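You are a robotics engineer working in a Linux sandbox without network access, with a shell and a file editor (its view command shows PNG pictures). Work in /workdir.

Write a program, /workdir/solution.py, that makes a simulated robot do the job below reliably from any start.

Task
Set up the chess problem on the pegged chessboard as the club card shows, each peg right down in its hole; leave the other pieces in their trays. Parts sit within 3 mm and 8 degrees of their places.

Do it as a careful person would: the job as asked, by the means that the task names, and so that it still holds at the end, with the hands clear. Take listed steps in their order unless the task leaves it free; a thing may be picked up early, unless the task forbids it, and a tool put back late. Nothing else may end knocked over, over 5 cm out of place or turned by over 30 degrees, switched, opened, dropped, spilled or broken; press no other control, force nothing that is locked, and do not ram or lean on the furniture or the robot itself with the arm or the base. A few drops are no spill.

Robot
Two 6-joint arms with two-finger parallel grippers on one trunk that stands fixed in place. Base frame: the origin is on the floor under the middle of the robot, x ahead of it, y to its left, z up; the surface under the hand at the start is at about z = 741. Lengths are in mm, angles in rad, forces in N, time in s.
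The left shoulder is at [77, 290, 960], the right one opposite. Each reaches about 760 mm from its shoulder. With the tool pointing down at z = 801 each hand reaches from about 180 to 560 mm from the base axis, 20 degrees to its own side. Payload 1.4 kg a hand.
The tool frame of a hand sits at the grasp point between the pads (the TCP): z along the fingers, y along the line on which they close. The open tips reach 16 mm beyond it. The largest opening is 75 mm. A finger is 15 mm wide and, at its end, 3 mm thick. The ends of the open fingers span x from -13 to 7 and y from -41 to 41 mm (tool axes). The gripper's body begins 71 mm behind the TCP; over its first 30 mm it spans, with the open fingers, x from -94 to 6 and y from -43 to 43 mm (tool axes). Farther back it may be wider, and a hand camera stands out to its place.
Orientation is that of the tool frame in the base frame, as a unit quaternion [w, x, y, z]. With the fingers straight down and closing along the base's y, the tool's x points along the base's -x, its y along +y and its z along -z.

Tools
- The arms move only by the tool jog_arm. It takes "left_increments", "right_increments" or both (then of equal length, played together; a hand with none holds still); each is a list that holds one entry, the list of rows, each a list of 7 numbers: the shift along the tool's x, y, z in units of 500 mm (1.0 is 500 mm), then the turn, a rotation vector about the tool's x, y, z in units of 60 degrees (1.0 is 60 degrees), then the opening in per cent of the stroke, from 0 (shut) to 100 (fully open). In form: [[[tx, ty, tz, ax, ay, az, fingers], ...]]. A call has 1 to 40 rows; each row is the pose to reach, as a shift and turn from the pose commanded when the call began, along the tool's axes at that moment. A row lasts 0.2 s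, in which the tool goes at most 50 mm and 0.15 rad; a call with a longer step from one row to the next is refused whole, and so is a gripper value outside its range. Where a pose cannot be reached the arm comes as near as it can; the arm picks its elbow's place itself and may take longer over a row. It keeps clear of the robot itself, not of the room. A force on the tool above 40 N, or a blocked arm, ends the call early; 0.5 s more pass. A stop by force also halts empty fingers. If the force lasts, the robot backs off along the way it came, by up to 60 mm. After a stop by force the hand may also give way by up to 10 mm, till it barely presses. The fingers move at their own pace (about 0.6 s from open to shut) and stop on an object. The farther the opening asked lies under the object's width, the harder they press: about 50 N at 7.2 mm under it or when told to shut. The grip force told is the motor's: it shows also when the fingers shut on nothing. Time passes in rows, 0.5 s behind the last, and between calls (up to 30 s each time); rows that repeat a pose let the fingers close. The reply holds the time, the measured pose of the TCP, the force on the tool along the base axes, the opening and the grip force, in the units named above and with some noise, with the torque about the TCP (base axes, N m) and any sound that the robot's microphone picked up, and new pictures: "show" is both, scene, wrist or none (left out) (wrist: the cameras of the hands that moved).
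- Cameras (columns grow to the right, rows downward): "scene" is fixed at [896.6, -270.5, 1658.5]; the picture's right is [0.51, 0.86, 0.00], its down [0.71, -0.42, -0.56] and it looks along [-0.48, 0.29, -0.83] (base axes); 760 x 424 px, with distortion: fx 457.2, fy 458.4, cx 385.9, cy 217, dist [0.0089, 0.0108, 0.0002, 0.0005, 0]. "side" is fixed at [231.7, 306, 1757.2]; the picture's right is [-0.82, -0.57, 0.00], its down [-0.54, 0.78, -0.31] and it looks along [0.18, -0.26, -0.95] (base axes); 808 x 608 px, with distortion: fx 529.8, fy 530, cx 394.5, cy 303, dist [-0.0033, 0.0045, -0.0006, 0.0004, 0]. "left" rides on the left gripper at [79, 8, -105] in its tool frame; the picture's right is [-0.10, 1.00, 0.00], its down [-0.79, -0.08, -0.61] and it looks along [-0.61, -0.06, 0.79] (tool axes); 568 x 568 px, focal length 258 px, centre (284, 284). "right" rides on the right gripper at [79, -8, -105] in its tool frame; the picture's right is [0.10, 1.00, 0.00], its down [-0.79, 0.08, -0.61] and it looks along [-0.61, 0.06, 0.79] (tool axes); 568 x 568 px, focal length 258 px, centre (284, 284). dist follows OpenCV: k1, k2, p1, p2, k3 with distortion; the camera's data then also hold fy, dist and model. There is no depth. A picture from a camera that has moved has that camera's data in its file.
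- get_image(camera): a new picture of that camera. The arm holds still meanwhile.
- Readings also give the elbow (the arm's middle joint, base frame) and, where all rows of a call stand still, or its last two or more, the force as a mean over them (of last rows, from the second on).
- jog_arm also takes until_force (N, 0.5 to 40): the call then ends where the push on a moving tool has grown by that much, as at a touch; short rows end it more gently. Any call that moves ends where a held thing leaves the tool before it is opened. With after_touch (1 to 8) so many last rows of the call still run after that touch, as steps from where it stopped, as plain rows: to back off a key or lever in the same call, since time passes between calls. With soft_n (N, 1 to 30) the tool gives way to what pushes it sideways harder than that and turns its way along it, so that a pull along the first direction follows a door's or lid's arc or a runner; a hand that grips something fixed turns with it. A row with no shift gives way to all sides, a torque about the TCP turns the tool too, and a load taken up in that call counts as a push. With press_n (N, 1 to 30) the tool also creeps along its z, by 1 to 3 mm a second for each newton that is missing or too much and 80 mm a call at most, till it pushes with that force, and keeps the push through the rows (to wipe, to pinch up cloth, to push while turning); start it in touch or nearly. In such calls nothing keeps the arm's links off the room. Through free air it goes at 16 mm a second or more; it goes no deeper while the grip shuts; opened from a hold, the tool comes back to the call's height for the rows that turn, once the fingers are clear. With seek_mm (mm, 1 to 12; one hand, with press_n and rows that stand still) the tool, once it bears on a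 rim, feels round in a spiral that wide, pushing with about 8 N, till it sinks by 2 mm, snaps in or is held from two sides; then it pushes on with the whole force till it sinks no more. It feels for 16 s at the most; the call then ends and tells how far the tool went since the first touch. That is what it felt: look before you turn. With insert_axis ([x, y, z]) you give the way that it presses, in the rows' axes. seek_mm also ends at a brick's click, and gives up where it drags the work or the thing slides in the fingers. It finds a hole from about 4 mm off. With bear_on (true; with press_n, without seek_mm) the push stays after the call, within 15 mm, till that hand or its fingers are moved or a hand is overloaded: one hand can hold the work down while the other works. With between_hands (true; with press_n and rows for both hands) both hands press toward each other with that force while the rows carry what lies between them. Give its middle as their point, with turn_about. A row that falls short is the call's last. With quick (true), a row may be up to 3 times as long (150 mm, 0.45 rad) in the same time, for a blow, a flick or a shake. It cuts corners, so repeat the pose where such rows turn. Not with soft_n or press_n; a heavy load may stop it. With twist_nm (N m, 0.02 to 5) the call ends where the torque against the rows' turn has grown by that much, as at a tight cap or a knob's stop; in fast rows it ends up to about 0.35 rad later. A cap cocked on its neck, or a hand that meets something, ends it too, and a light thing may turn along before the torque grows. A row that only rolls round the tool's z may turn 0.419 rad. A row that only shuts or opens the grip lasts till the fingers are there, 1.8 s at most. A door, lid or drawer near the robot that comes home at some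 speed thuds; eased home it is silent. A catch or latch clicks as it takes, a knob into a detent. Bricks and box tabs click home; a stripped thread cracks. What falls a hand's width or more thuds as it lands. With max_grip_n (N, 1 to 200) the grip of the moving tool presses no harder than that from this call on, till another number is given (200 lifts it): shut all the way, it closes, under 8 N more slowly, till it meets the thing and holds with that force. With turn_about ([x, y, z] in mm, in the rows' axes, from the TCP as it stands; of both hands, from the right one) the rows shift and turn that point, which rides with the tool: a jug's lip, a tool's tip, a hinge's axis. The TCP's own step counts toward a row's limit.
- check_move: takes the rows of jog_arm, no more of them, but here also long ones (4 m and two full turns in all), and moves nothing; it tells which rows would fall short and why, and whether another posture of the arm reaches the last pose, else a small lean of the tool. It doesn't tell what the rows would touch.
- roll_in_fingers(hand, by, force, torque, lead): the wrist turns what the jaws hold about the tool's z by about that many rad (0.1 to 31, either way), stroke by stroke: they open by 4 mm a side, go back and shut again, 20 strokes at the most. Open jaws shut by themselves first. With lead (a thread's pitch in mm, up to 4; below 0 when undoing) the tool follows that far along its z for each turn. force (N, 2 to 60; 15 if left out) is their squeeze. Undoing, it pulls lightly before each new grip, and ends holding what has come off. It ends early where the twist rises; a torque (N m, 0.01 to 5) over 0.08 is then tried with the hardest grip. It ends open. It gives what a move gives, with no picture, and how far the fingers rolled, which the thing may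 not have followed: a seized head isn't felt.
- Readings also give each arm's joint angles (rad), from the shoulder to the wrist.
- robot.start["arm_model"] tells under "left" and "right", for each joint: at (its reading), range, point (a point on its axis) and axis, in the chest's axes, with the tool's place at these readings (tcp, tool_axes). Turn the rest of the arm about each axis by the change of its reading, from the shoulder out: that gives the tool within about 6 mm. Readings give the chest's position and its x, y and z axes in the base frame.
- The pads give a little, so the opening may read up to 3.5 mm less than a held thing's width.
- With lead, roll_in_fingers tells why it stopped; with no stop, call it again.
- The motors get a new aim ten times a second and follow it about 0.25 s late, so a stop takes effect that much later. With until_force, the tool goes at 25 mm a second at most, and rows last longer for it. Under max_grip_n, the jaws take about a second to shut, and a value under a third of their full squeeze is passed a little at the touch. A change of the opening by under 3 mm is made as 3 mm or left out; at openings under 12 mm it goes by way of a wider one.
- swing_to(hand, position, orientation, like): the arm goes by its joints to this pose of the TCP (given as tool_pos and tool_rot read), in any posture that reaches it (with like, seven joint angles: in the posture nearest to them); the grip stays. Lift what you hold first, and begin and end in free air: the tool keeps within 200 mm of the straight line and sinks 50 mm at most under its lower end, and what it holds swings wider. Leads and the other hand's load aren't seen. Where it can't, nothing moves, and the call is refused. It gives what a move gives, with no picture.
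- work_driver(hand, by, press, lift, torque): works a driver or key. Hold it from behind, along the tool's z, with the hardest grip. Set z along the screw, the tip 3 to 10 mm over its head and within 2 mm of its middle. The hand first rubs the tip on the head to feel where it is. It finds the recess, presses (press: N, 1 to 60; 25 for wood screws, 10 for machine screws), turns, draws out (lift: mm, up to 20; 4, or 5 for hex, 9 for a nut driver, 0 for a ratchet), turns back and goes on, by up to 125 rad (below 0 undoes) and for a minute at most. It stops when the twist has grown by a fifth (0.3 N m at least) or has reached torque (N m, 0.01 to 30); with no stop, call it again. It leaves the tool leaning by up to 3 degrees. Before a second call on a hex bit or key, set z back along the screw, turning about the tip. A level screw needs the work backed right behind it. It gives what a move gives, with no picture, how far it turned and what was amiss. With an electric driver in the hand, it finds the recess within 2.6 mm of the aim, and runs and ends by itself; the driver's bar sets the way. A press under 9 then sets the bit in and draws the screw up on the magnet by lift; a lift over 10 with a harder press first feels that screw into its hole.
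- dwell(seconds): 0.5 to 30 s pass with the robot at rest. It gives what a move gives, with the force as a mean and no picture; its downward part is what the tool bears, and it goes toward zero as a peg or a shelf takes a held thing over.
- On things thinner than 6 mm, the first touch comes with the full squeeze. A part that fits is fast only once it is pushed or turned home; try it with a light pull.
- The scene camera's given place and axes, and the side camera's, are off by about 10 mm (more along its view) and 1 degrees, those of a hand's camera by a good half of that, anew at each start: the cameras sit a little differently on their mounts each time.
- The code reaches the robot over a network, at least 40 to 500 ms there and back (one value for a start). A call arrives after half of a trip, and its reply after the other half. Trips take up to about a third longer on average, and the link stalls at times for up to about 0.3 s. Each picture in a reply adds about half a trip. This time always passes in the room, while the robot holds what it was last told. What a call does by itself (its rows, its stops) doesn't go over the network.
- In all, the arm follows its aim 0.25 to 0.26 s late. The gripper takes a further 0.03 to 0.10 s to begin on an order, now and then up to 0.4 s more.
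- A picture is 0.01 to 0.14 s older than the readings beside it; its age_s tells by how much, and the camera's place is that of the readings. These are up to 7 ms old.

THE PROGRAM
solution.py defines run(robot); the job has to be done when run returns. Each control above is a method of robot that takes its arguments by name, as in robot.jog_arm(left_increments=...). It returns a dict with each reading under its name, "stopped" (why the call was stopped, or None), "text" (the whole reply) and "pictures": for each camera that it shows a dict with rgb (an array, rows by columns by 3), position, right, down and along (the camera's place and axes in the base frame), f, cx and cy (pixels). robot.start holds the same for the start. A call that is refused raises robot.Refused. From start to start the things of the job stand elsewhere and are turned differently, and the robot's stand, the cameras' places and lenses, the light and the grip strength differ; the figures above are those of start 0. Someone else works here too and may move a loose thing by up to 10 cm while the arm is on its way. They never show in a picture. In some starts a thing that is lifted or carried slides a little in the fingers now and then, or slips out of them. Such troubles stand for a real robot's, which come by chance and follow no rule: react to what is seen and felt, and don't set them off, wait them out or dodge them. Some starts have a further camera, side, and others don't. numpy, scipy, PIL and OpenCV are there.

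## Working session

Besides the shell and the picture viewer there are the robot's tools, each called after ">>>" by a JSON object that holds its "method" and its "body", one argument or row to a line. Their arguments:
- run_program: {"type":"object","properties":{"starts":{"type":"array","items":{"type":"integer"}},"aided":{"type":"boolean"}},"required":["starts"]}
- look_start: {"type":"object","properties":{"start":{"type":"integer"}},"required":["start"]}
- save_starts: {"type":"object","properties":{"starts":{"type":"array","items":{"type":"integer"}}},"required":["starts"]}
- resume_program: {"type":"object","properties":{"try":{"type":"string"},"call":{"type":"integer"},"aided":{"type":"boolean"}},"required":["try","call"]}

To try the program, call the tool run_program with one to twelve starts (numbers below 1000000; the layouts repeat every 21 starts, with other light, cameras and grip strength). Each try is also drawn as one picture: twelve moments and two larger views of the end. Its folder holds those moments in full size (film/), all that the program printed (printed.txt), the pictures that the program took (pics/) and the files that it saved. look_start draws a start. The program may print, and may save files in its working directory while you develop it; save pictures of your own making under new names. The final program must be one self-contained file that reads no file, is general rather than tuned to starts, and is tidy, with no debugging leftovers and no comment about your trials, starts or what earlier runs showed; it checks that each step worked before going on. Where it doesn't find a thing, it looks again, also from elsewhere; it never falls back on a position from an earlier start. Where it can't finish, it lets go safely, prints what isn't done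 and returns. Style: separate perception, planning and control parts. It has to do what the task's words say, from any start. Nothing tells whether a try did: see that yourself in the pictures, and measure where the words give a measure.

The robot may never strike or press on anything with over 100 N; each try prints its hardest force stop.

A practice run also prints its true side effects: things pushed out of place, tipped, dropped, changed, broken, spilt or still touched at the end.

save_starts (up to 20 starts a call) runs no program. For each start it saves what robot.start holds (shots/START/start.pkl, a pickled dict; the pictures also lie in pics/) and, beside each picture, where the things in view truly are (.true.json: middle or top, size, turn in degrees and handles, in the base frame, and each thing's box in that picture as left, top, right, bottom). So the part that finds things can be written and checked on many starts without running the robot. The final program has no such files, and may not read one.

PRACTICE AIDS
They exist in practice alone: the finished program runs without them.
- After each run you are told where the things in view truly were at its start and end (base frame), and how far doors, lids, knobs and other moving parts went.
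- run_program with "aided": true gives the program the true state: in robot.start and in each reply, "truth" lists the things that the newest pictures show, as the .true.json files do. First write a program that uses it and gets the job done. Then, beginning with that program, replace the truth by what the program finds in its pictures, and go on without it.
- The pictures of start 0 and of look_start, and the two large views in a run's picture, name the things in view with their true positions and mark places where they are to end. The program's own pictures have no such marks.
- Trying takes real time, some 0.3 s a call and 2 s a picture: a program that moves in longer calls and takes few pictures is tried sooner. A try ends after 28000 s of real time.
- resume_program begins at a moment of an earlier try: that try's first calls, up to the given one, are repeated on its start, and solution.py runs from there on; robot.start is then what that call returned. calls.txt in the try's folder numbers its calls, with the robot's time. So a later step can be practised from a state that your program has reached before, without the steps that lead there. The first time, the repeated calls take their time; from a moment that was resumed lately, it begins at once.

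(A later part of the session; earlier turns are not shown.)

>>> {"method": "run_program", "body": {
  "starts": [210,211,212,213,214,215,216,217,218,219,220,221]
}}

```text
start 210: the program ran to its end; ended at 1233 s after 664 calls; force stops 0; side effects: none; picture: runs/030_start210/film.png
truly, at the start (base frame, mm): pegged chessboard middle [575.0, 14.0, 758.0], turned -97.0 degrees; white pegged king middle [462.0, 330.0, 760.0], turned 175.0 degrees; white pegged pawn middle [475.0, 387.0, 771.0], turned 138.0 degrees; white pegged knight middle [650.0, 414.0, 759.0], turned 12.0 degrees; white pegged queen middle [588.0, 237.0, 763.0], turned 168.0 degrees; black pegged pawn middle [417.0, -161.0, 771.0], turned -15.0 degrees; black pegged rook middle [460.0, -329.0, 777.0], turned -96.0 degrees; black pegged king middle [469.0, -370.0, 760.0], turned 86.0 degrees; black pegged pawn middle [479.0, -165.0, 771.0], turned 38.0 degrees; sandwich press switch middle [395.0, -673.0, 934.0], turned to -7.0 degrees (shut -7.0, open 7.0); black pegged queen middle [466.0, -269.0, 784.0], turned -96.0 degrees; black pegged knight middle [529.0, -336.0, 778.0], turned -96.0 degrees; empty can middle [-73.0, -577.0, 964.0], turned 174.0 degrees; white pegged rook middle [536.0, 427.0, 777.0], turned -96.0 degrees; black chessmen tray middle [531.0, -276.0, 755.0], turned -96.0 degrees; sandwich press plate middle [493.0, -797.0, 1000.0], turned to -0.0 degrees (shut 0.0, open 100.0)
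truly, at the end (base frame, mm): pegged chessboard middle [575.0, 14.0, 758.0], turned -97.0 degrees; white pegged king middle [461.0, -46.0, 793.0], turned 42.0 degrees; white pegged pawn middle [491.0, -50.0, 778.0], turned 85.0 degrees; white pegged knight middle [606.0, -96.0, 783.0], turned 103.0 degrees; white pegged queen middle [592.0, 27.0, 789.0], turned 108.0 degrees; black pegged pawn middle [639.0, -70.0, 778.0], turned -25.0 degrees; black pegged rook middle [677.0, -14.0, 782.0], turned -60.0 degrees; black pegged king middle [665.0, -103.0, 793.0], turned 123.0 degrees; black pegged pawn middle [636.0, -99.0, 778.0], turned 31.0 degrees; black pegged queen middle [466.0, -269.0, 784.0], turned -96.0 degrees; white pegged rook middle [536.0, 427.0, 777.0], turned -96.0 degrees; black pegged knight middle [529.0, -336.0, 778.0], turned -96.0 degrees; black chessmen tray middle [531.0, -276.0, 755.0], turned -96.0 degrees; white chessmen tray middle [595.0, 361.0, 755.0], turned -96.0 degrees; white pegged bishop middle [606.0, 420.0, 780.0], turned -96.0 degrees; sandwich press switch middle [395.0, -673.0, 934.0], turned to -7.0 degrees (shut -7.0, open 7.0)
truly, parts that move: sandwich press switch turns from -7 (shut) to 7 (open) degrees: -7 at the start, -7 to -7 on the way, -7 at the end; sandwich press plate turns from 0 (shut) to 100 (open) degrees: -0 at the start, -0 to -0 on the way, -0 at the end
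Looking again, as the shove hasn't moved the white knight.
Looking again, as things round the white knight aren't where they were.
The problem is set up.

start 211: the program ran to its end; ended at 1419 s after 663 calls; force stops 0; side effects: none; picture: runs/030_start211/film.png
truly, at the start (base frame, mm): pegged chessboard middle [560.0, 30.0, 749.0], turned -90.0 degrees; white pegged king middle [387.0, 292.0, 754.0], turned 85.0 degrees; white pegged pawn middle [402.0, 398.0, 762.0], turned 75.0 degrees; white pegged knight middle [588.0, 371.0, 750.0], turned 5.0 degrees; white pegged queen middle [479.0, 219.0, 754.0], turned -163.0 degrees; black pegged pawn middle [479.0, -411.0, 762.0], turned 172.0 degrees; black pegged rook middle [492.0, -358.0, 768.0], turned -87.0 degrees; black pegged king middle [649.0, -324.0, 751.0], turned 79.0 degrees; black pegged pawn middle [505.0, -193.0, 762.0], turned -107.0 degrees; black pegged queen middle [489.0, -298.0, 775.0], turned -87.0 degrees; white pegged rook middle [457.0, 401.0, 768.0], turned -87.0 degrees; black chessmen tray middle [554.0, -295.0, 746.0], turned -87.0 degrees; white chessmen tray middle [525.0, 345.0, 746.0], turned -87.0 degrees; black pegged knight middle [562.0, -355.0, 769.0], turned -87.0 degrees; white pegged bishop middle [527.0, 405.0, 771.0], turned -87.0 degrees
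truly, at the end (base frame, mm): pegged chessboard middle [560.0, 30.0, 749.0], turned -90.0 degrees; white pegged king middle [455.0, -45.0, 784.0], turned -160.0 degrees; white pegged pawn middle [486.0, -45.0, 769.0], turned 17.0 degrees; white pegged knight middle [605.0, -75.0, 774.0], turned 58.0 degrees; white pegged queen middle [575.0, 45.0, 780.0], turned 142.0 degrees; black pegged pawn middle [636.0, -45.0, 769.0], turned -178.0 degrees; black pegged rook middle [665.0, 15.0, 773.0], turned -62.0 degrees; black pegged king middle [666.0, -75.0, 784.0], turned 101.0 degrees; black pegged pawn middle [635.0, -75.0, 769.0], turned -100.0 degrees; white pegged rook middle [457.0, 401.0, 768.0], turned -87.0 degrees; black pegged queen middle [489.0, -298.0, 775.0], turned -87.0 degrees; white pegged bishop middle [527.0, 405.0, 771.0], turned -87.0 degrees; white chessmen tray middle [525.0, 345.0, 746.0], turned -87.0 degrees; black pegged knight middle [562.0, -355.0, 769.0], turned -87.0 degrees; black chessmen tray middle [554.0, -295.0, 746.0], turned -87.0 degrees; sandwich press switch middle [478.0, -708.0, 926.0], turned to -7.0 degrees (shut -7.0, open 7.0)
truly, parts that move: sandwich press switch turns from -7 (shut) to 7 (open) degrees: -7 at the start, -7 to -7 on the way, -7 at the end
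The problem is set up.

start 212: the program ran to its end; ended at 1246 s after 681 calls; force stops 0; side effects: none; picture: runs/030_start212/film.png
truly, at the start (base frame, mm): pegged chessboard middle [521.0, 187.0, 757.0], turned -84.0 degrees; white pegged king middle [449.0, 652.0, 760.0], turned -178.0 degrees; white pegged pawn middle [388.0, 486.0, 770.0], turned 88.0 degrees; white pegged knight middle [502.0, 419.0, 764.0], turned -146.0 degrees; white pegged queen middle [599.0, 501.0, 759.0], turned 53.0 degrees; black pegged pawn middle [440.0, -62.0, 770.0], turned -83.0 degrees; black pegged rook middle [434.0, -13.0, 762.0], turned -126.0 degrees; black pegged king middle [542.0, -225.0, 759.0], turned -96.0 degrees; black pegged pawn middle [607.0, -73.0, 770.0], turned -28.0 degrees; empty can middle [27.0, -531.0, 963.0], turned -175.0 degrees; white pegged rook middle [431.0, 571.0, 776.0], turned -85.0 degrees; black pegged queen middle [496.0, -126.0, 783.0], turned -85.0 degrees; white chessmen tray middle [502.0, 517.0, 754.0], turned -85.0 degrees; black pegged knight middle [572.0, -179.0, 777.0], turned -85.0 degrees; white pegged bishop middle [501.0, 577.0, 779.0], turned -85.0 degrees; empty can middle [-58.0, -539.0, 963.0], turned -175.0 degrees
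truly, at the end (base frame, mm): pegged chessboard middle [521.0, 187.0, 757.0], turned -84.0 degrees; white pegged king middle [424.0, 102.0, 792.0], turned 66.0 degrees; white pegged pawn middle [454.0, 105.0, 777.0], turned 32.0 degrees; white pegged knight middle [576.0, 87.0, 782.0], turned 68.0 degrees; white pegged queen middle [534.0, 203.0, 788.0], turned 26.0 degrees; black pegged pawn middle [602.0, 120.0, 777.0], turned -96.0 degrees; black pegged rook middle [626.0, 183.0, 781.0], turned 172.0 degrees; black pegged king middle [636.0, 93.0, 792.0], turned 117.0 degrees; black pegged pawn middle [606.0, 89.0, 777.0], turned -7.0 degrees; white pegged rook middle [431.0, 571.0, 776.0], turned -85.0 degrees; white chessmen tray middle [502.0, 517.0, 754.0], turned -85.0 degrees; black pegged queen middle [496.0, -126.0, 783.0], turned -85.0 degrees; white pegged bishop middle [501.0, 577.0, 779.0], turned -85.0 degrees; sandwich press switch middle [504.0, -536.0, 933.0], turned to -7.0 degrees (shut -7.0, open 7.0); empty can middle [27.0, -531.0, 963.0], turned -175.0 degrees; black pegged knight middle [572.0, -179.0, 777.0], turned -85.0 degrees
truly, parts that move: sandwich press plate turns from 0 (shut) to 100 (open) degrees: -0 at the start, -0 to -0 on the way, -0 at the end; sandwich press switch turns from -7 (shut) to 7 (open) degrees: -7 at the start, -7 to -7 on the way, -7 at the end
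The problem is set up.

start 213: the program ran to its end; ended at 1268 s after 718 calls; force stops 0; side effects: none; picture: runs/030_start213/film.png
truly, at the start (base frame, mm): pegged chessboard middle [540.0, 72.0, 744.0], turned 9.0 degrees; white pegged king middle [462.0, 387.0, 775.0], turned -84.0 degrees; white pegged pawn middle [405.0, 427.0, 758.0], turned 51.0 degrees; white pegged knight middle [586.0, 301.0, 746.0], turned 84.0 degrees; white pegged queen middle [578.0, 348.0, 747.0], turned -174.0 degrees; black pegged pawn middle [461.0, -345.0, 758.0], turned 177.0 degrees; black pegged rook middle [508.0, -354.0, 747.0], turned 70.0 degrees; black pegged king middle [661.0, -283.0, 747.0], turned -52.0 degrees; black pegged pawn middle [633.0, -184.0, 758.0], turned -44.0 degrees; empty can middle [60.0, -659.0, 951.0], turned -174.0 degrees; sandwich press switch middle [538.0, -660.0, 921.0], turned to -7.0 degrees (shut -7.0, open 7.0); white pegged rook middle [456.0, 446.0, 763.0], turned -84.0 degrees; white chessmen tray middle [527.0, 393.0, 742.0], turned -84.0 degrees; black pegged queen middle [526.0, -250.0, 770.0], turned -84.0 degrees; empty can middle [-24.0, -668.0, 951.0], turned -174.0 degrees; white pegged bishop middle [526.0, 453.0, 767.0], turned -84.0 degrees
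truly, at the end (base frame, mm): pegged chessboard middle [540.0, 72.0, 744.0], turned 9.0 degrees; white pegged king middle [631.0, -20.0, 780.0], turned -128.0 degrees; white pegged pawn middle [627.0, 10.0, 765.0], turned -35.0 degrees; white pegged knight middle [637.0, 133.0, 770.0], turned 110.0 degrees; white pegged queen middle [524.0, 84.0, 775.0], turned 57.0 degrees; black pegged pawn middle [602.0, 158.0, 765.0], turned -128.0 degrees; black pegged rook middle [539.0, 178.0, 768.0], turned 42.0 degrees; black pegged king middle [628.0, 192.0, 780.0], turned 69.0 degrees; black pegged pawn middle [632.0, 163.0, 765.0], turned 13.0 degrees; white pegged rook middle [456.0, 446.0, 763.0], turned -84.0 degrees; black pegged queen middle [526.0, -250.0, 770.0], turned -84.0 degrees; white chessmen tray middle [527.0, 393.0, 742.0], turned -84.0 degrees; white pegged bishop middle [525.0, 453.0, 767.0], turned -84.0 degrees; black pegged knight middle [602.0, -303.0, 765.0], turned -84.0 degrees; black chessmen tray middle [591.0, -244.0, 742.0], turned -84.0 degrees; sandwich press switch middle [538.0, -660.0, 921.0], turned to -7.0 degrees (shut -7.0, open 7.0)
truly, parts that move: sandwich press switch turns from -7 (shut) to 7 (open) degrees: -7 at the start, -7 to -7 on the way, -7 at the end
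The problem is set up.

start 214: the program ran to its end; ended at 1141 s after 544 calls; force stops 0; side effects: none; picture: runs/030_start214/film.png
truly, at the start (base frame, mm): pegged chessboard middle [518.0, 131.0, 744.0], turned -167.0 degrees; white pegged king middle [397.0, 465.0, 746.0], turned -12.0 degrees; white pegged pawn middle [406.0, 383.0, 758.0], turned -54.0 degrees; white pegged knight middle [508.0, 355.0, 746.0], turned -85.0 degrees; white pegged queen middle [608.0, 388.0, 747.0], turned -66.0 degrees; black pegged pawn middle [435.0, -302.0, 758.0], turned -99.0 degrees; black pegged rook middle [473.0, -294.0, 749.0], turned 10.0 degrees; black pegged king middle [571.0, -181.0, 775.0], turned 140.0 degrees; black pegged pawn middle [640.0, -168.0, 758.0], turned -112.0 degrees; black pegged queen middle [501.0, -187.0, 770.0], turned -85.0 degrees; black chessmen tray middle [566.0, -181.0, 742.0], turned -85.0 degrees; black pegged knight middle [576.0, -240.0, 765.0], turned -85.0 degrees; white chessmen tray middle [510.0, 456.0, 742.0], turned -85.0 degrees; white pegged rook middle [440.0, 511.0, 763.0], turned -85.0 degrees; white pegged bishop middle [510.0, 517.0, 767.0], turned -85.0 degrees
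truly, at the end (base frame, mm): pegged chessboard middle [518.0, 131.0, 744.0], turned -167.0 degrees; white pegged king middle [422.0, 217.0, 780.0], turned 115.0 degrees; white pegged pawn middle [429.0, 187.0, 765.0], turned -84.0 degrees; white pegged knight middle [426.0, 63.0, 770.0], turned 43.0 degrees; white pegged queen middle [537.0, 119.0, 775.0], turned 73.0 degrees; black pegged pawn middle [433.0, 34.0, 765.0], turned -80.0 degrees; black pegged rook middle [528.0, 25.0, 768.0], turned 95.0 degrees; black pegged king middle [440.0, 5.0, 780.0], turned 168.0 degrees; black pegged pawn middle [462.0, 41.0, 765.0], turned -96.0 degrees; white pegged rook middle [440.0, 511.0, 763.0], turned -85.0 degrees; black pegged queen middle [501.0, -187.0, 770.0], turned -85.0 degrees; sandwich press switch middle [506.0, -597.0, 921.0], turned to -7.0 degrees (shut -7.0, open 7.0); white chessmen tray middle [510.0, 456.0, 742.0], turned -85.0 degrees; black pegged knight middle [576.0, -240.0, 765.0], turned -85.0 degrees; white pegged bishop middle [510.0, 517.0, 767.0], turned -85.0 degrees; black chessmen tray middle [566.0, -181.0, 742.0], turned -85.0 degrees
truly, parts that move: sandwich press switch turns from -7 (shut) to 7 (open) degrees: -7 at the start, -7 to -7 on the way, -7 at the end
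The problem is set up.

start 215: the program ran to its end; ended at 1163 s after 654 calls; force stops 0; side effects: none; picture: runs/030_start215/film.png
truly, at the start (base frame, mm): pegged chessboard middle [567.0, 154.0, 748.0], turned 173.0 degrees; white pegged king middle [456.0, 514.0, 753.0], turned 118.0 degrees; white pegged pawn middle [487.0, 460.0, 762.0], turned 69.0 degrees; white pegged knight middle [638.0, 532.0, 756.0], turned -112.0 degrees; white pegged queen middle [668.0, 445.0, 751.0], turned 170.0 degrees; black pegged pawn middle [442.0, -250.0, 762.0], turned 124.0 degrees; black pegged rook middle [468.0, -99.0, 751.0], turned 177.0 degrees; black pegged king middle [632.0, -170.0, 751.0], turned -38.0 degrees; black pegged pawn middle [562.0, -282.0, 762.0], turned 91.0 degrees; sandwich press switch middle [465.0, -578.0, 925.0], turned to -7.0 degrees (shut -7.0, open 7.0); empty can middle [-8.0, -514.0, 955.0], turned 178.0 degrees; black pegged queen middle [508.0, -170.0, 774.0], turned -92.0 degrees; black pegged knight middle [576.0, -232.0, 769.0], turned -92.0 degrees; sandwich press plate middle [571.0, -695.0, 990.0], turned to -0.0 degrees (shut 0.0, open 100.0); empty can middle [-93.0, -511.0, 955.0], turned 178.0 degrees; sandwich press middle [571.0, -718.0, 931.0], turned 178.0 degrees
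truly, at the end (base frame, mm): pegged chessboard middle [567.0, 154.0, 748.0], turned 173.0 degrees; white pegged king middle [505.0, 267.0, 784.0], turned -55.0 degrees; white pegged pawn middle [501.0, 237.0, 769.0], turned -65.0 degrees; white pegged knight middle [457.0, 121.0, 774.0], turned 24.0 degrees; white pegged queen middle [580.0, 137.0, 779.0], turned 138.0 degrees; black pegged pawn middle [484.0, 88.0, 769.0], turned 151.0 degrees; black pegged rook middle [539.0, 51.0, 772.0], turned 109.0 degrees; black pegged king middle [450.0, 62.0, 784.0], turned 56.0 degrees; black pegged pawn middle [453.0, 92.0, 769.0], turned 111.0 degrees; sandwich press switch middle [465.0, -578.0, 925.0], turned to -7.0 degrees (shut -7.0, open 7.0); black pegged queen middle [508.0, -170.0, 774.0], turned -92.0 degrees; black pegged knight middle [576.0, -232.0, 769.0], turned -92.0 degrees; empty can middle [-8.0, -514.0, 955.0], turned 178.0 degrees; white pegged rook middle [531.0, 530.0, 767.0], turned -92.0 degrees; black chessmen tray middle [573.0, -172.0, 746.0], turned -92.0 degrees; white chessmen tray middle [594.0, 468.0, 746.0], turned -92.0 degrees
truly, parts that move: sandwich press switch turns from -7 (shut) to 7 (open) degrees: -7 at the start, -7 to -7 on the way, -7 at the end; sandwich press plate turns from 0 (shut) to 100 (open) degrees: -0 at the start, -0 to -0 on the way, -0 at the end
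Looking again, as the white knight doesn't stay put in the fingers.
The problem is set up.

start 216: the program ran to its end; ended at 986 s after 581 calls; force stops 0; side effects: none; picture: runs/030_start216/film.png
truly, at the start (base frame, mm): pegged chessboard middle [539.0, 88.0, 745.0], turned -90.0 degrees; white pegged king middle [511.0, 412.0, 776.0], turned -94.0 degrees; white pegged pawn middle [475.0, 499.0, 759.0], turned 62.0 degrees; white pegged knight middle [533.0, 306.0, 747.0], turned 95.0 degrees; white pegged queen middle [667.0, 303.0, 748.0], turned 121.0 degrees; black pegged pawn middle [410.0, -125.0, 759.0], turned 178.0 degrees; black pegged rook middle [437.0, -339.0, 749.0], turned 74.0 degrees; black pegged king middle [613.0, -230.0, 748.0], turned -3.0 degrees; black pegged pawn middle [525.0, -349.0, 759.0], turned -43.0 degrees; black pegged queen middle [465.0, -227.0, 771.0], turned -94.0 degrees; black chessmen tray middle [530.0, -231.0, 743.0], turned -94.0 degrees; black pegged knight middle [530.0, -291.0, 766.0], turned -94.0 degrees; white pegged rook middle [515.0, 472.0, 764.0], turned -94.0 degrees; white chessmen tray middle [575.0, 407.0, 743.0], turned -94.0 degrees; white pegged bishop middle [585.0, 467.0, 768.0], turned -94.0 degrees
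truly, at the end (base frame, mm): pegged chessboard middle [539.0, 88.0, 745.0], turned -90.0 degrees; white pegged king middle [435.0, 13.0, 781.0], turned -141.0 degrees; white pegged pawn middle [465.0, 13.0, 766.0], turned 1.0 degrees; white pegged knight middle [584.0, -17.0, 771.0], turned 66.0 degrees; white pegged queen middle [554.0, 103.0, 777.0], turned 44.0 degrees; black pegged pawn middle [615.0, -16.0, 766.0], turned 162.0 degrees; black pegged rook middle [644.0, 74.0, 770.0], turned 114.0 degrees; black pegged king middle [645.0, -17.0, 781.0], turned 117.0 degrees; black pegged pawn middle [614.0, 14.0, 766.0], turned -49.0 degrees; black pegged queen middle [465.0, -227.0, 771.0], turned -94.0 degrees; black pegged knight middle [530.0, -291.0, 766.0], turned -94.0 degrees; sandwich press switch middle [406.0, -632.0, 922.0], turned to -7.0 degrees (shut -7.0, open 7.0); black chessmen tray middle [530.0, -231.0, 743.0], turned -94.0 degrees; white pegged rook middle [515.0, 472.0, 764.0], turned -94.0 degrees; white chessmen tray middle [575.0, 407.0, 743.0], turned -94.0 degrees; white pegged bishop middle [585.0, 467.0, 768.0], turned -94.0 degrees
truly, parts that move: sandwich press switch turns from -7 (shut) to 7 (open) degrees: -7 at the start, -7 to -7 on the way, -7 at the end
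The problem is set up.

start 217: the program ran to its end; ended at 1397 s after 676 calls; force stops 0; side effects: none; picture: runs/030_start217/film.png
truly, at the start (base frame, mm): pegged chessboard middle [572.0, 12.0, 750.0], turned -84.0 degrees; white pegged king middle [422.0, 384.0, 753.0], turned -127.0 degrees; white pegged pawn middle [428.0, 297.0, 752.0], turned 104.0 degrees; white pegged knight middle [519.0, 218.0, 755.0], turned -164.0 degrees; white pegged queen middle [630.0, 328.0, 753.0], turned -88.0 degrees; black pegged pawn middle [469.0, -231.0, 763.0], turned -69.0 degrees; black pegged rook middle [477.0, -418.0, 755.0], turned -102.0 degrees; black pegged king middle [691.0, -198.0, 752.0], turned -122.0 degrees; black pegged pawn middle [548.0, -421.0, 763.0], turned 69.0 degrees; empty can middle [61.0, -701.0, 956.0], turned -176.0 degrees; empty can middle [-24.0, -707.0, 956.0], turned -176.0 degrees; white pegged rook middle [486.0, 394.0, 769.0], turned -86.0 degrees; sandwich press switch middle [538.0, -714.0, 927.0], turned to -7.0 degrees (shut -7.0, open 7.0); white chessmen tray middle [555.0, 339.0, 747.0], turned -86.0 degrees; black pegged queen middle [538.0, -304.0, 776.0], turned -86.0 degrees; white pegged bishop middle [555.0, 399.0, 772.0], turned -86.0 degrees
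truly, at the end (base frame, mm): pegged chessboard middle [572.0, 12.0, 750.0], turned -84.0 degrees; white pegged king middle [476.0, -74.0, 785.0], turned 31.0 degrees; white pegged pawn middle [506.0, -71.0, 770.0], turned -171.0 degrees; white pegged knight middle [628.0, -87.0, 775.0], turned 122.0 degrees; white pegged queen middle [585.0, 29.0, 781.0], turned -130.0 degrees; black pegged pawn middle [658.0, -83.0, 770.0], turned -46.0 degrees; black pegged rook middle [678.0, 9.0, 774.0], turned 75.0 degrees; black pegged king middle [688.0, -80.0, 785.0], turned 106.0 degrees; black pegged pawn middle [655.0, -54.0, 770.0], turned 97.0 degrees; white pegged rook middle [486.0, 394.0, 769.0], turned -86.0 degrees; white pegged bishop middle [555.0, 399.0, 772.0], turned -86.0 degrees; white chessmen tray middle [555.0, 339.0, 747.0], turned -86.0 degrees; black pegged queen middle [538.0, -304.0, 776.0], turned -86.0 degrees; black chessmen tray middle [602.0, -299.0, 747.0], turned -86.0 degrees; black pegged knight middle [612.0, -359.0, 770.0], turned -86.0 degrees; empty can middle [61.0, -701.0, 956.0], turned -176.0 degrees
truly, parts that move: sandwich press switch turns from -7 (shut) to 7 (open) degrees: -7 at the start, -7 to -7 on the way, -7 at the end
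The problem is set up.

start 218: the program ran to its end; ended at 1467 s after 660 calls; force stops 0; side effects: none; picture: runs/030_start218/film.png
truly, at the start (base frame, mm): pegged chessboard middle [562.0, 47.0, 746.0], turned -83.0 degrees; white pegged king middle [477.0, 445.0, 748.0], turned 3.0 degrees; white pegged pawn middle [472.0, 375.0, 759.0], turned 152.0 degrees; white pegged knight middle [638.0, 368.0, 747.0], turned 37.0 degrees; white pegged queen middle [548.0, 282.0, 749.0], turned -88.0 degrees; black pegged pawn middle [430.0, -370.0, 759.0], turned 135.0 degrees; black pegged rook middle [470.0, -428.0, 744.0], turned -14.0 degrees; black pegged king middle [677.0, -224.0, 748.0], turned 163.0 degrees; black pegged pawn middle [523.0, -358.0, 759.0], turned 38.0 degrees; black pegged queen middle [509.0, -258.0, 772.0], turned -91.0 degrees; black chessmen tray middle [574.0, -259.0, 743.0], turned -91.0 degrees; black pegged knight middle [578.0, -319.0, 766.0], turned -91.0 degrees; white pegged rook middle [523.0, 442.0, 765.0], turned -91.0 degrees; white chessmen tray middle [586.0, 381.0, 743.0], turned -91.0 degrees
truly, at the end (base frame, mm): pegged chessboard middle [562.0, 47.0, 746.0], turned -83.0 degrees; white pegged king middle [467.0, -39.0, 781.0], turned 48.0 degrees; white pegged pawn middle [496.0, -35.0, 766.0], turned 46.0 degrees; white pegged knight middle [619.0, -52.0, 771.0], turned 121.0 degrees; white pegged queen middle [576.0, 64.0, 777.0], turned -52.0 degrees; black pegged pawn middle [645.0, -19.0, 766.0], turned 111.0 degrees; black pegged rook middle [668.0, 45.0, 770.0], turned -102.0 degrees; black pegged king middle [679.0, -44.0, 781.0], turned 151.0 degrees; black pegged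 pawn middle [648.0, -48.0, 766.0], turned 74.0 degrees; black pegged queen middle [509.0, -258.0, 772.0], turned -91.0 degrees; white pegged rook middle [520.0, 442.0, 765.0], turned -91.0 degrees; sandwich press switch middle [471.0, -666.0, 922.0], turned to -7.0 degrees (shut -7.0, open 7.0); black pegged knight middle [578.0, -319.0, 766.0], turned -91.0 degrees; white chessmen tray middle [583.0, 380.0, 743.0], turned -91.0 degrees; black chessmen tray middle [574.0, -259.0, 743.0], turned -91.0 degrees; white pegged bishop middle [590.0, 440.0, 768.0], turned -91.0 degrees
truly, parts that move: sandwich press switch turns from -7 (shut) to 7 (open) degrees: -7 at the start, -7 to -7 on the way, -7 at the end
The problem is set up.

start 219: the program ran to its end; ended at 1544 s after 804 calls; force stops 0; side effects: none; picture: runs/030_start219/film.png
truly, at the start (base frame, mm): pegged chessboard middle [561.0, 205.0, 747.0], turned -86.0 degrees; white pegged king middle [463.0, 510.0, 777.0], turned -86.0 degrees; white pegged pawn middle [403.0, 431.0, 749.0], turned -132.0 degrees; white pegged knight middle [545.0, 652.0, 751.0], turned 4.0 degrees; white pegged queen middle [475.0, 404.0, 750.0], turned -75.0 degrees; black pegged pawn middle [448.0, -38.0, 760.0], turned -47.0 degrees; black pegged rook middle [442.0, -250.0, 750.0], turned -9.0 degrees; black pegged king middle [644.0, -100.0, 749.0], turned 134.0 degrees; black pegged pawn middle [616.0, -50.0, 760.0], turned -26.0 degrees; black pegged queen middle [507.0, -144.0, 773.0], turned -86.0 degrees; black pegged knight middle [581.0, -199.0, 767.0], turned -86.0 degrees; cookery book middle [223.0, -593.0, 598.0], turned -176.0 degrees; cookery book middle [194.0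, -591.0, 603.0], turned -176.0 degrees; sandwich press plate middle [621.0, -661.0, 989.0], turned to -0.0 degrees (shut 0.0, open 100.0); black chessmen tray middle [572.0, -140.0, 744.0], turned -86.0 degrees; white pegged rook middle [459.0, 570.0, 766.0], turned -86.0 degrees
truly, at the end (base frame, mm): pegged chessboard middle [561.0, 205.0, 747.0], turned -86.0 degrees; white pegged king middle [462.0, 123.0, 782.0], turned -143.0 degrees; white pegged pawn middle [492.0, 125.0, 767.0], turned -178.0 degrees; white pegged knight middle [613.0, 103.0, 772.0], turned -50.0 degrees; white pegged queen middle [575.0, 221.0, 778.0], turned -115.0 degrees; black pegged pawn middle [641.0, 135.0, 767.0], turned -31.0 degrees; black pegged rook middle [667.0, 197.0, 771.0], turned 110.0 degrees; black pegged king middle [673.0, 107.0, 782.0], turned 79.0 degrees; black pegged pawn middle [643.0, 105.0, 767.0], turned -12.0 degrees; black pegged queen middle [507.0, -144.0, 773.0], turned -86.0 degrees; white pegged rook middle [459.0, 570.0, 766.0], turned -86.0 degrees; white chessmen tray middle [528.0, 514.0, 744.0], turned -86.0 degrees; sandwich press switch middle [504.0, -554.0, 924.0], turned to -7.0 degrees (shut -7.0, open 7.0); black pegged knight middle [581.0, -200.0, 767.0], turned -86.0 degrees; white pegged bishop middle [529.0, 574.0, 769.0], turned -86.0 degrees; black chessmen tray middle [572.0, -140.0, 744.0], turned -86.0 degrees
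truly, parts that move: sandwich press plate turns from 0 (shut) to 100 (open) degrees: -0 at the start, -0 to -0 on the way, -0 at the end; sandwich press switch turns from -7 (shut) to 7 (open) degrees: -7 at the start, -7 to -7 on the way, -7 at the end
Looking again, as the left arm stopped short (stopped in row 8 (left hand): the held thing left the tool; the commanded pose is now the measured one).
Looking again, as the left arm stopped short (stopped in row 4 (left hand): the held thing left the tool; the commanded pose is now the measured one).
The problem is set up.

start 220: the program ran to its end; ended at 1074 s after 641 calls; force stops 0; side effects: none; picture: runs/030_start220/film.png
truly, at the start (base frame, mm): pegged chessboard middle [565.0, 89.0, 756.0], turned -84.0 degrees; white pegged king middle [482.0, 389.0, 786.0], turned -85.0 degrees; white pegged pawn middle [436.0, 440.0, 769.0], turned 148.0 degrees; white pegged knight middle [615.0, 326.0, 757.0], turned 39.0 degrees; white pegged queen middle [557.0, 335.0, 782.0], turned -85.0 degrees; black pegged pawn middle [509.0, -136.0, 769.0], turned 110.0 degrees; black pegged rook middle [487.0, -195.0, 759.0], turned 12.0 degrees; black pegged king middle [653.0, -241.0, 758.0], turned 1.0 degrees; black pegged pawn middle [642.0, -351.0, 769.0], turned -28.0 degrees; empty can middle [72.0, -654.0, 962.0], turned -175.0 degrees; empty can middle [-13.0, -662.0, 962.0], turned -175.0 degrees; black pegged queen middle [541.0, -249.0, 782.0], turned -85.0 degrees; white pegged rook middle [476.0, 448.0, 775.0], turned -85.0 degrees; black pegged knight middle [617.0, -302.0, 776.0], turned -85.0 degrees; white chessmen tray middle [547.0, 395.0, 753.0], turned -85.0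 degrees
truly, at the end (base frame, mm): pegged chessboard middle [565.0, 89.0, 756.0], turned -84.0 degrees; white pegged king middle [468.0, 4.0, 791.0], turned -125.0 degrees; white pegged pawn middle [498.0, 7.0, 776.0], turned 91.0 degrees; white pegged knight middle [620.0, -11.0, 781.0], turned 120.0 degrees; white pegged queen middle [579.0, 105.0, 787.0], turned -118.0 degrees; black pegged pawn middle [650.0, -8.0, 776.0], turned 123.0 degrees; black pegged rook middle [671.0, 85.0, 780.0], turned 98.0 degrees; black pegged king middle [680.0, -5.0, 791.0], turned 113.0 degrees; black pegged pawn middle [648.0, 22.0, 776.0], turned -44.0 degrees; white pegged rook middle [477.0, 448.0, 775.0], turned -85.0 degrees; black pegged queen middle [541.0, -249.0, 782.0], turned -85.0 degrees; white chessmen tray middle [547.0, 395.0, 753.0], turned -85.0 degrees; white pegged bishop middle [546.0, 455.0, 778.0], turned -85.0 degrees; black pegged knight middle [617.0, -302.0, 776.0], turned -85.0 degrees; black chessmen tray middle [606.0, -243.0, 753.0], turned -85.0 degrees; empty can middle [72.0, -654.0, 962.0], turned -175.0 degrees
truly, parts that move: sandwich press switch turns from -7 (shut) to 7 (open) degrees: -7 at the start, -7 to -7 on the way, -7 at the end
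The problem is set up.

start 221: the program ran to its end; ended at 1044 s after 581 calls; force stops 0; side effects: none; picture: runs/030_start221/film.png
truly, at the start (base frame, mm): pegged chessboard middle [541.0, 151.0, 747.0], turned -94.0 degrees; white pegged king middle [396.0, 526.0, 753.0], turned -60.0 degrees; white pegged pawn middle [402.0, 480.0, 761.0], turned 80.0 degrees; white pegged knight middle [638.0, 421.0, 749.0], turned 157.0 degrees; white pegged queen middle [538.0, 410.0, 773.0], turned -87.0 degrees; black pegged pawn middle [436.0, -98.0, 761.0], turned -127.0 degrees; black pegged rook middle [490.0, -281.0, 750.0], turned -160.0 degrees; black pegged king middle [551.0, -32.0, 751.0], turned -114.0 degrees; black pegged pawn middle [557.0, -282.0, 761.0], turned 158.0 degrees; empty can middle [22.0, -564.0, 954.0], turned -177.0 degrees; white chessmen tray middle [530.0, 469.0, 745.0], turned -87.0 degrees; white pegged rook middle [461.0, 525.0, 766.0], turned -87.0 degrees; black pegged queen middle [504.0, -174.0, 773.0], turned -87.0 degrees; empty can middle [-63.0, -569.0, 954.0], turned -177.0 degrees; white pegged bishop middle [531.0, 529.0, 770.0], turned -87.0 degrees; black pegged knight middle [577.0, -229.0, 768.0], turned -87.0 degrees
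truly, at the end (base frame, mm): pegged chessboard middle [541.0, 151.0, 747.0], turned -94.0 degrees; white pegged king middle [431.0, 84.0, 783.0], turned 51.0 degrees; white pegged pawn middle [461.0, 81.0, 768.0], turned 16.0 degrees; white pegged knight middle [578.0, 44.0, 773.0], turned 108.0 degrees; white pegged queen middle [556.0, 166.0, 778.0], turned -119.0 degrees; black pegged pawn middle [608.0, 41.0, 768.0], turned -103.0 degrees; black pegged rook middle [644.0, 129.0, 771.0], turned -25.0 degrees; black pegged king middle [638.0, 40.0, 783.0], turned 2.0 degrees; black pegged pawn middle [611.0, 72.0, 768.0], turned 162.0 degrees; white pegged rook middle [461.0, 525.0, 766.0], turned -87.0 degrees; black pegged queen middle [504.0, -174.0, 773.0], turned -87.0 degrees; white chessmen tray middle [530.0, 469.0, 745.0], turned -87.0 degrees; sandwich press switch middle [499.0, -584.0, 924.0], turned to -7.0 degrees (shut -7.0, open 7.0); white pegged bishop middle [531.0, 529.0, 770.0], turned -87.0 degrees; black pegged knight middle [577.0, -229.0, 768.0], turned -87.0 degrees; empty can middle [22.0, -564.0, 954.0], turned -177.0 degrees
truly, parts that move: sandwich press switch turns from -7 (shut) to 7 (open) degrees: -7 at the start, -7 to -7 on the way, -7 at the end
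The problem is set up.
```

```bash
cd /workdir; ls runs/030_start219; ls runs/030_start219/film; ls runs/030_start219/pics | wc -l; ls runs/030_start219/pics | tail -4; cat runs/030_start219/printed.txt | cut -c1-300; grep -n "left the tool" runs/030_start219/calls.txt | cut -c1-300; df -h /workdir | tail -1
```

```text
calls.txt
film
film.png
pics
printed.txt
solution.py
00_0s.png
01_44s.png
02_103s.png
03_172s.png
04_250s.png
05_356s.png
06_464s.png
07_670s.png
08_926s.png
09_1211s.png
10_1350s.png
11_1544s.png
636
854_right.json
854_right.png
856_right.json
856_right.png
Looking again, as the left arm stopped short (stopped in row 8 (left hand): the held thing left the tool; the commanded pose is now the measured one).
Looking again, as the left arm stopped short (stopped in row 4 (left hand): the held thing left the tool; the commanded pose is now the measured one).
The problem is set up.
/dev/vda        252G   36G   46G  44% /
```

View /workdir/runs/030_start219/film.png

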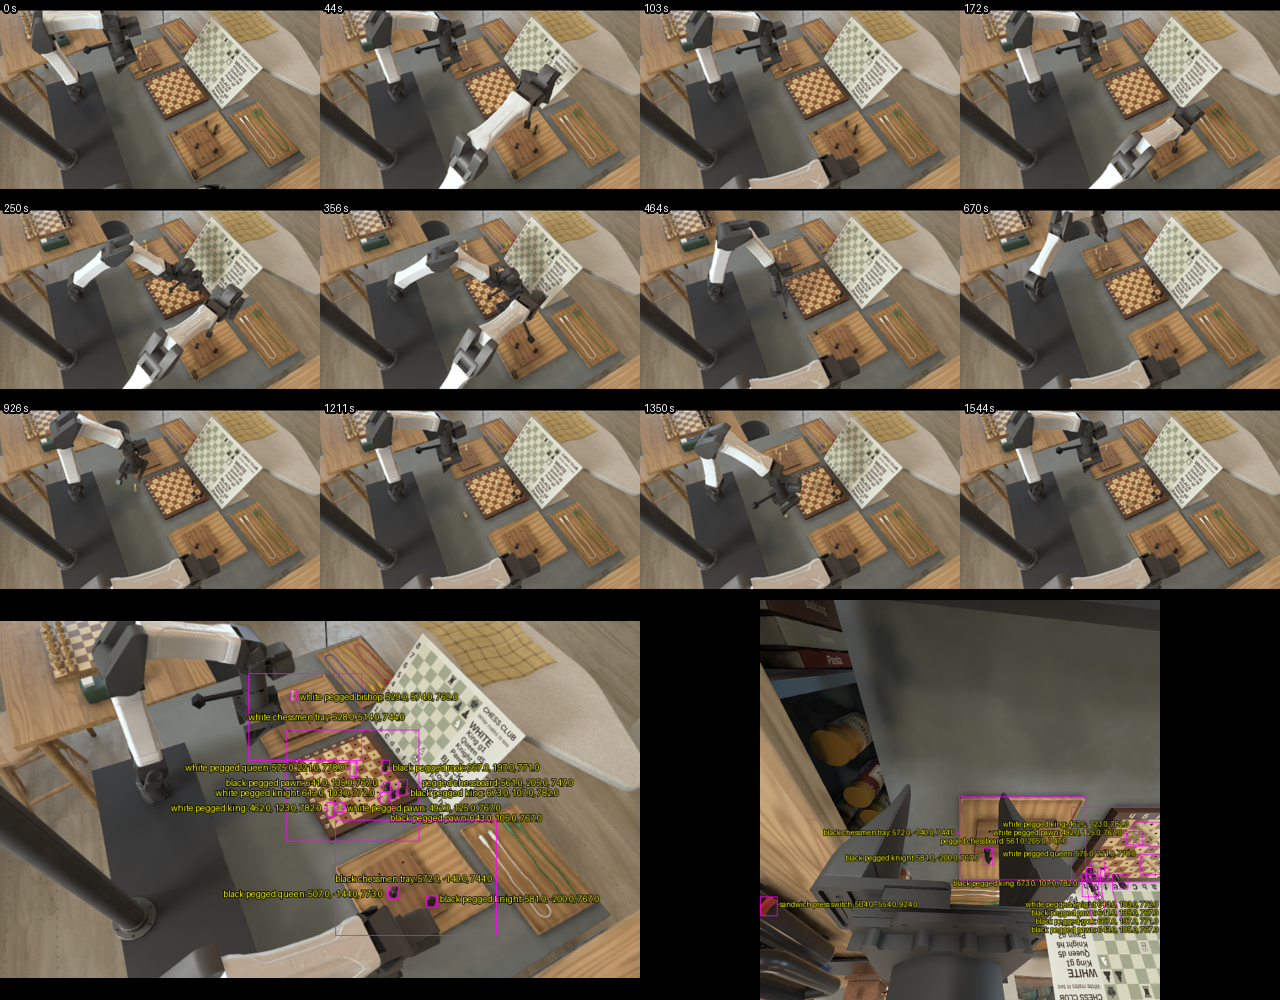

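```bash
cd /workdir/dev && cat > verify.py <<'P'
import numpy as np,sys
# per line: start; board x y z turn; wK; wP; wN; wQ; bP; bR; bK; bP
SEAT=dict(K=35.5,P=20.5,N=25.5,Q=31.4,R=24.3)
for line in open(sys.argv[1]):
    f=[np.array(x.split(),float) for x in line.split(';')]
    b=f[1];a=np.radians(b[3]);R=np.array([[np.cos(a),-np.sin(a)],[np.sin(a),np.cos(a)]])
    got=[];off=[];dz=[]
    for n,p in zip('wK wP wN wQ bP bR bK bP'.split(),f[2:]):
        q=(p[:2]-b[:2])@R/30+3.5;k=np.round(q).astype(int)
        got.append(n+'abcdefgh'[k[0]]+str(k[1]+1));off.append(30*np.hypot(*(q-k)));dz.append(p[2]-b[2]-SEAT[n[1]])
    print(int(f[0][0]),'squares right:',sorted(got)==sorted('wKg1 wPg2 wNh6 wQd5 bPg7 bPh7 bRe8 bKh8'.split()),'max off %.1f mm'%max(off),'max height over seat %.1f'%max(dz))
P
cat > e030.txt <<'P'
210;575 14 758 -97;461 -46 793;491 -50 778;606 -96 783;592 27 789;639 -70 778;677 -14 782;665 -103 793;636 -99 778
211;560 30 749 -90;455 -45 784;486 -45 769;605 -75 774;575 45 780;636 -45 769;665 15 773;666 -75 784;635 -75 769
212;521 187 757 -84;424 102 792;454 105 777;576 87 782;534 203 788;602 120 777;626 183 781;636 93 792;606 89 777
213;540 72 744 9;631 -20 780;627 10 765;637 133 770;524 84 775;602 158 765;539 178 768;628 192 780;632 163 765
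214;518 131 744 -167;422 217 780;429 187 765;426 63 770;537 119 775;433 34 765;528 25 768;440 5 780;462 41 765
215;567 154 748 173;505 267 784;501 237 769;457 121 774;580 137 779;484 88 769;539 51 772;450 62 784;453 92 769
216;539 88 745 -90;435 13 781;465 13 766;584 -17 771;554 103 777;615 -16 766;644 74 770;645 -17 781;614 14 766
217;572 12 750 -84;476 -74 785;506 -71 770;628 -87 775;585 29 781;658 -83 770;678 9 774;688 -80 785;655 -54 770
218;562 47 746 -83;467 -39 781;496 -35 766;619 -52 771;576 64 777;645 -19 766;668 45 770;679 -44 781;648 -48 766
219;561 205 747 -86;462 123 782;492 125 767;613 103 772;575 221 778;641 135 767;667 197 771;673 107 782;643 105 767
220;565 89 756 -84;468 4 791;498 7 776;620 -11 781;579 105 787;650 -8 776;671 85 780;680 -5 791;648 22 776
221;541 151 747 -94;431 84 783;461 81 768;578 44 773;556 166 778;608 41 768;644 129 771;638 40 783;611 72 768
P
python verify.py e030.txt; head -5 ../runs/030_start219/calls.txt | cut -c1-250; grep -n -i "stop\|thud" ../runs/030_start219/calls.txt | head -5 | cut -c1-250
```

```text
210 squares right: True max off 1.8 mm max height over seat -0.3
211 squares right: True max off 1.0 mm max height over seat -0.3
212 squares right: True max off 1.5 mm max height over seat -0.3
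213 squares right: True max off 1.3 mm max height over seat 0.5
214 squares right: True max off 1.3 mm max height over seat 0.5
215 squares right: True max off 1.2 mm max height over seat 0.5
216 squares right: True max off 1.4 mm max height over seat 0.7
217 squares right: True max off 1.6 mm max height over seat -0.3
218 squares right: True max off 1.7 mm max height over seat -0.3
219 squares right: True max off 0.6 mm max height over seat -0.3
220 squares right: True max off 0.8 mm max height over seat -0.3
221 squares right: True max off 1.5 mm max height over seat 0.5
1 1.5 s jog_arm
2 3.8 s jog_arm
3 4.0 s get_image
4 6.0 s jog_arm
5 6.2 s get_image
```

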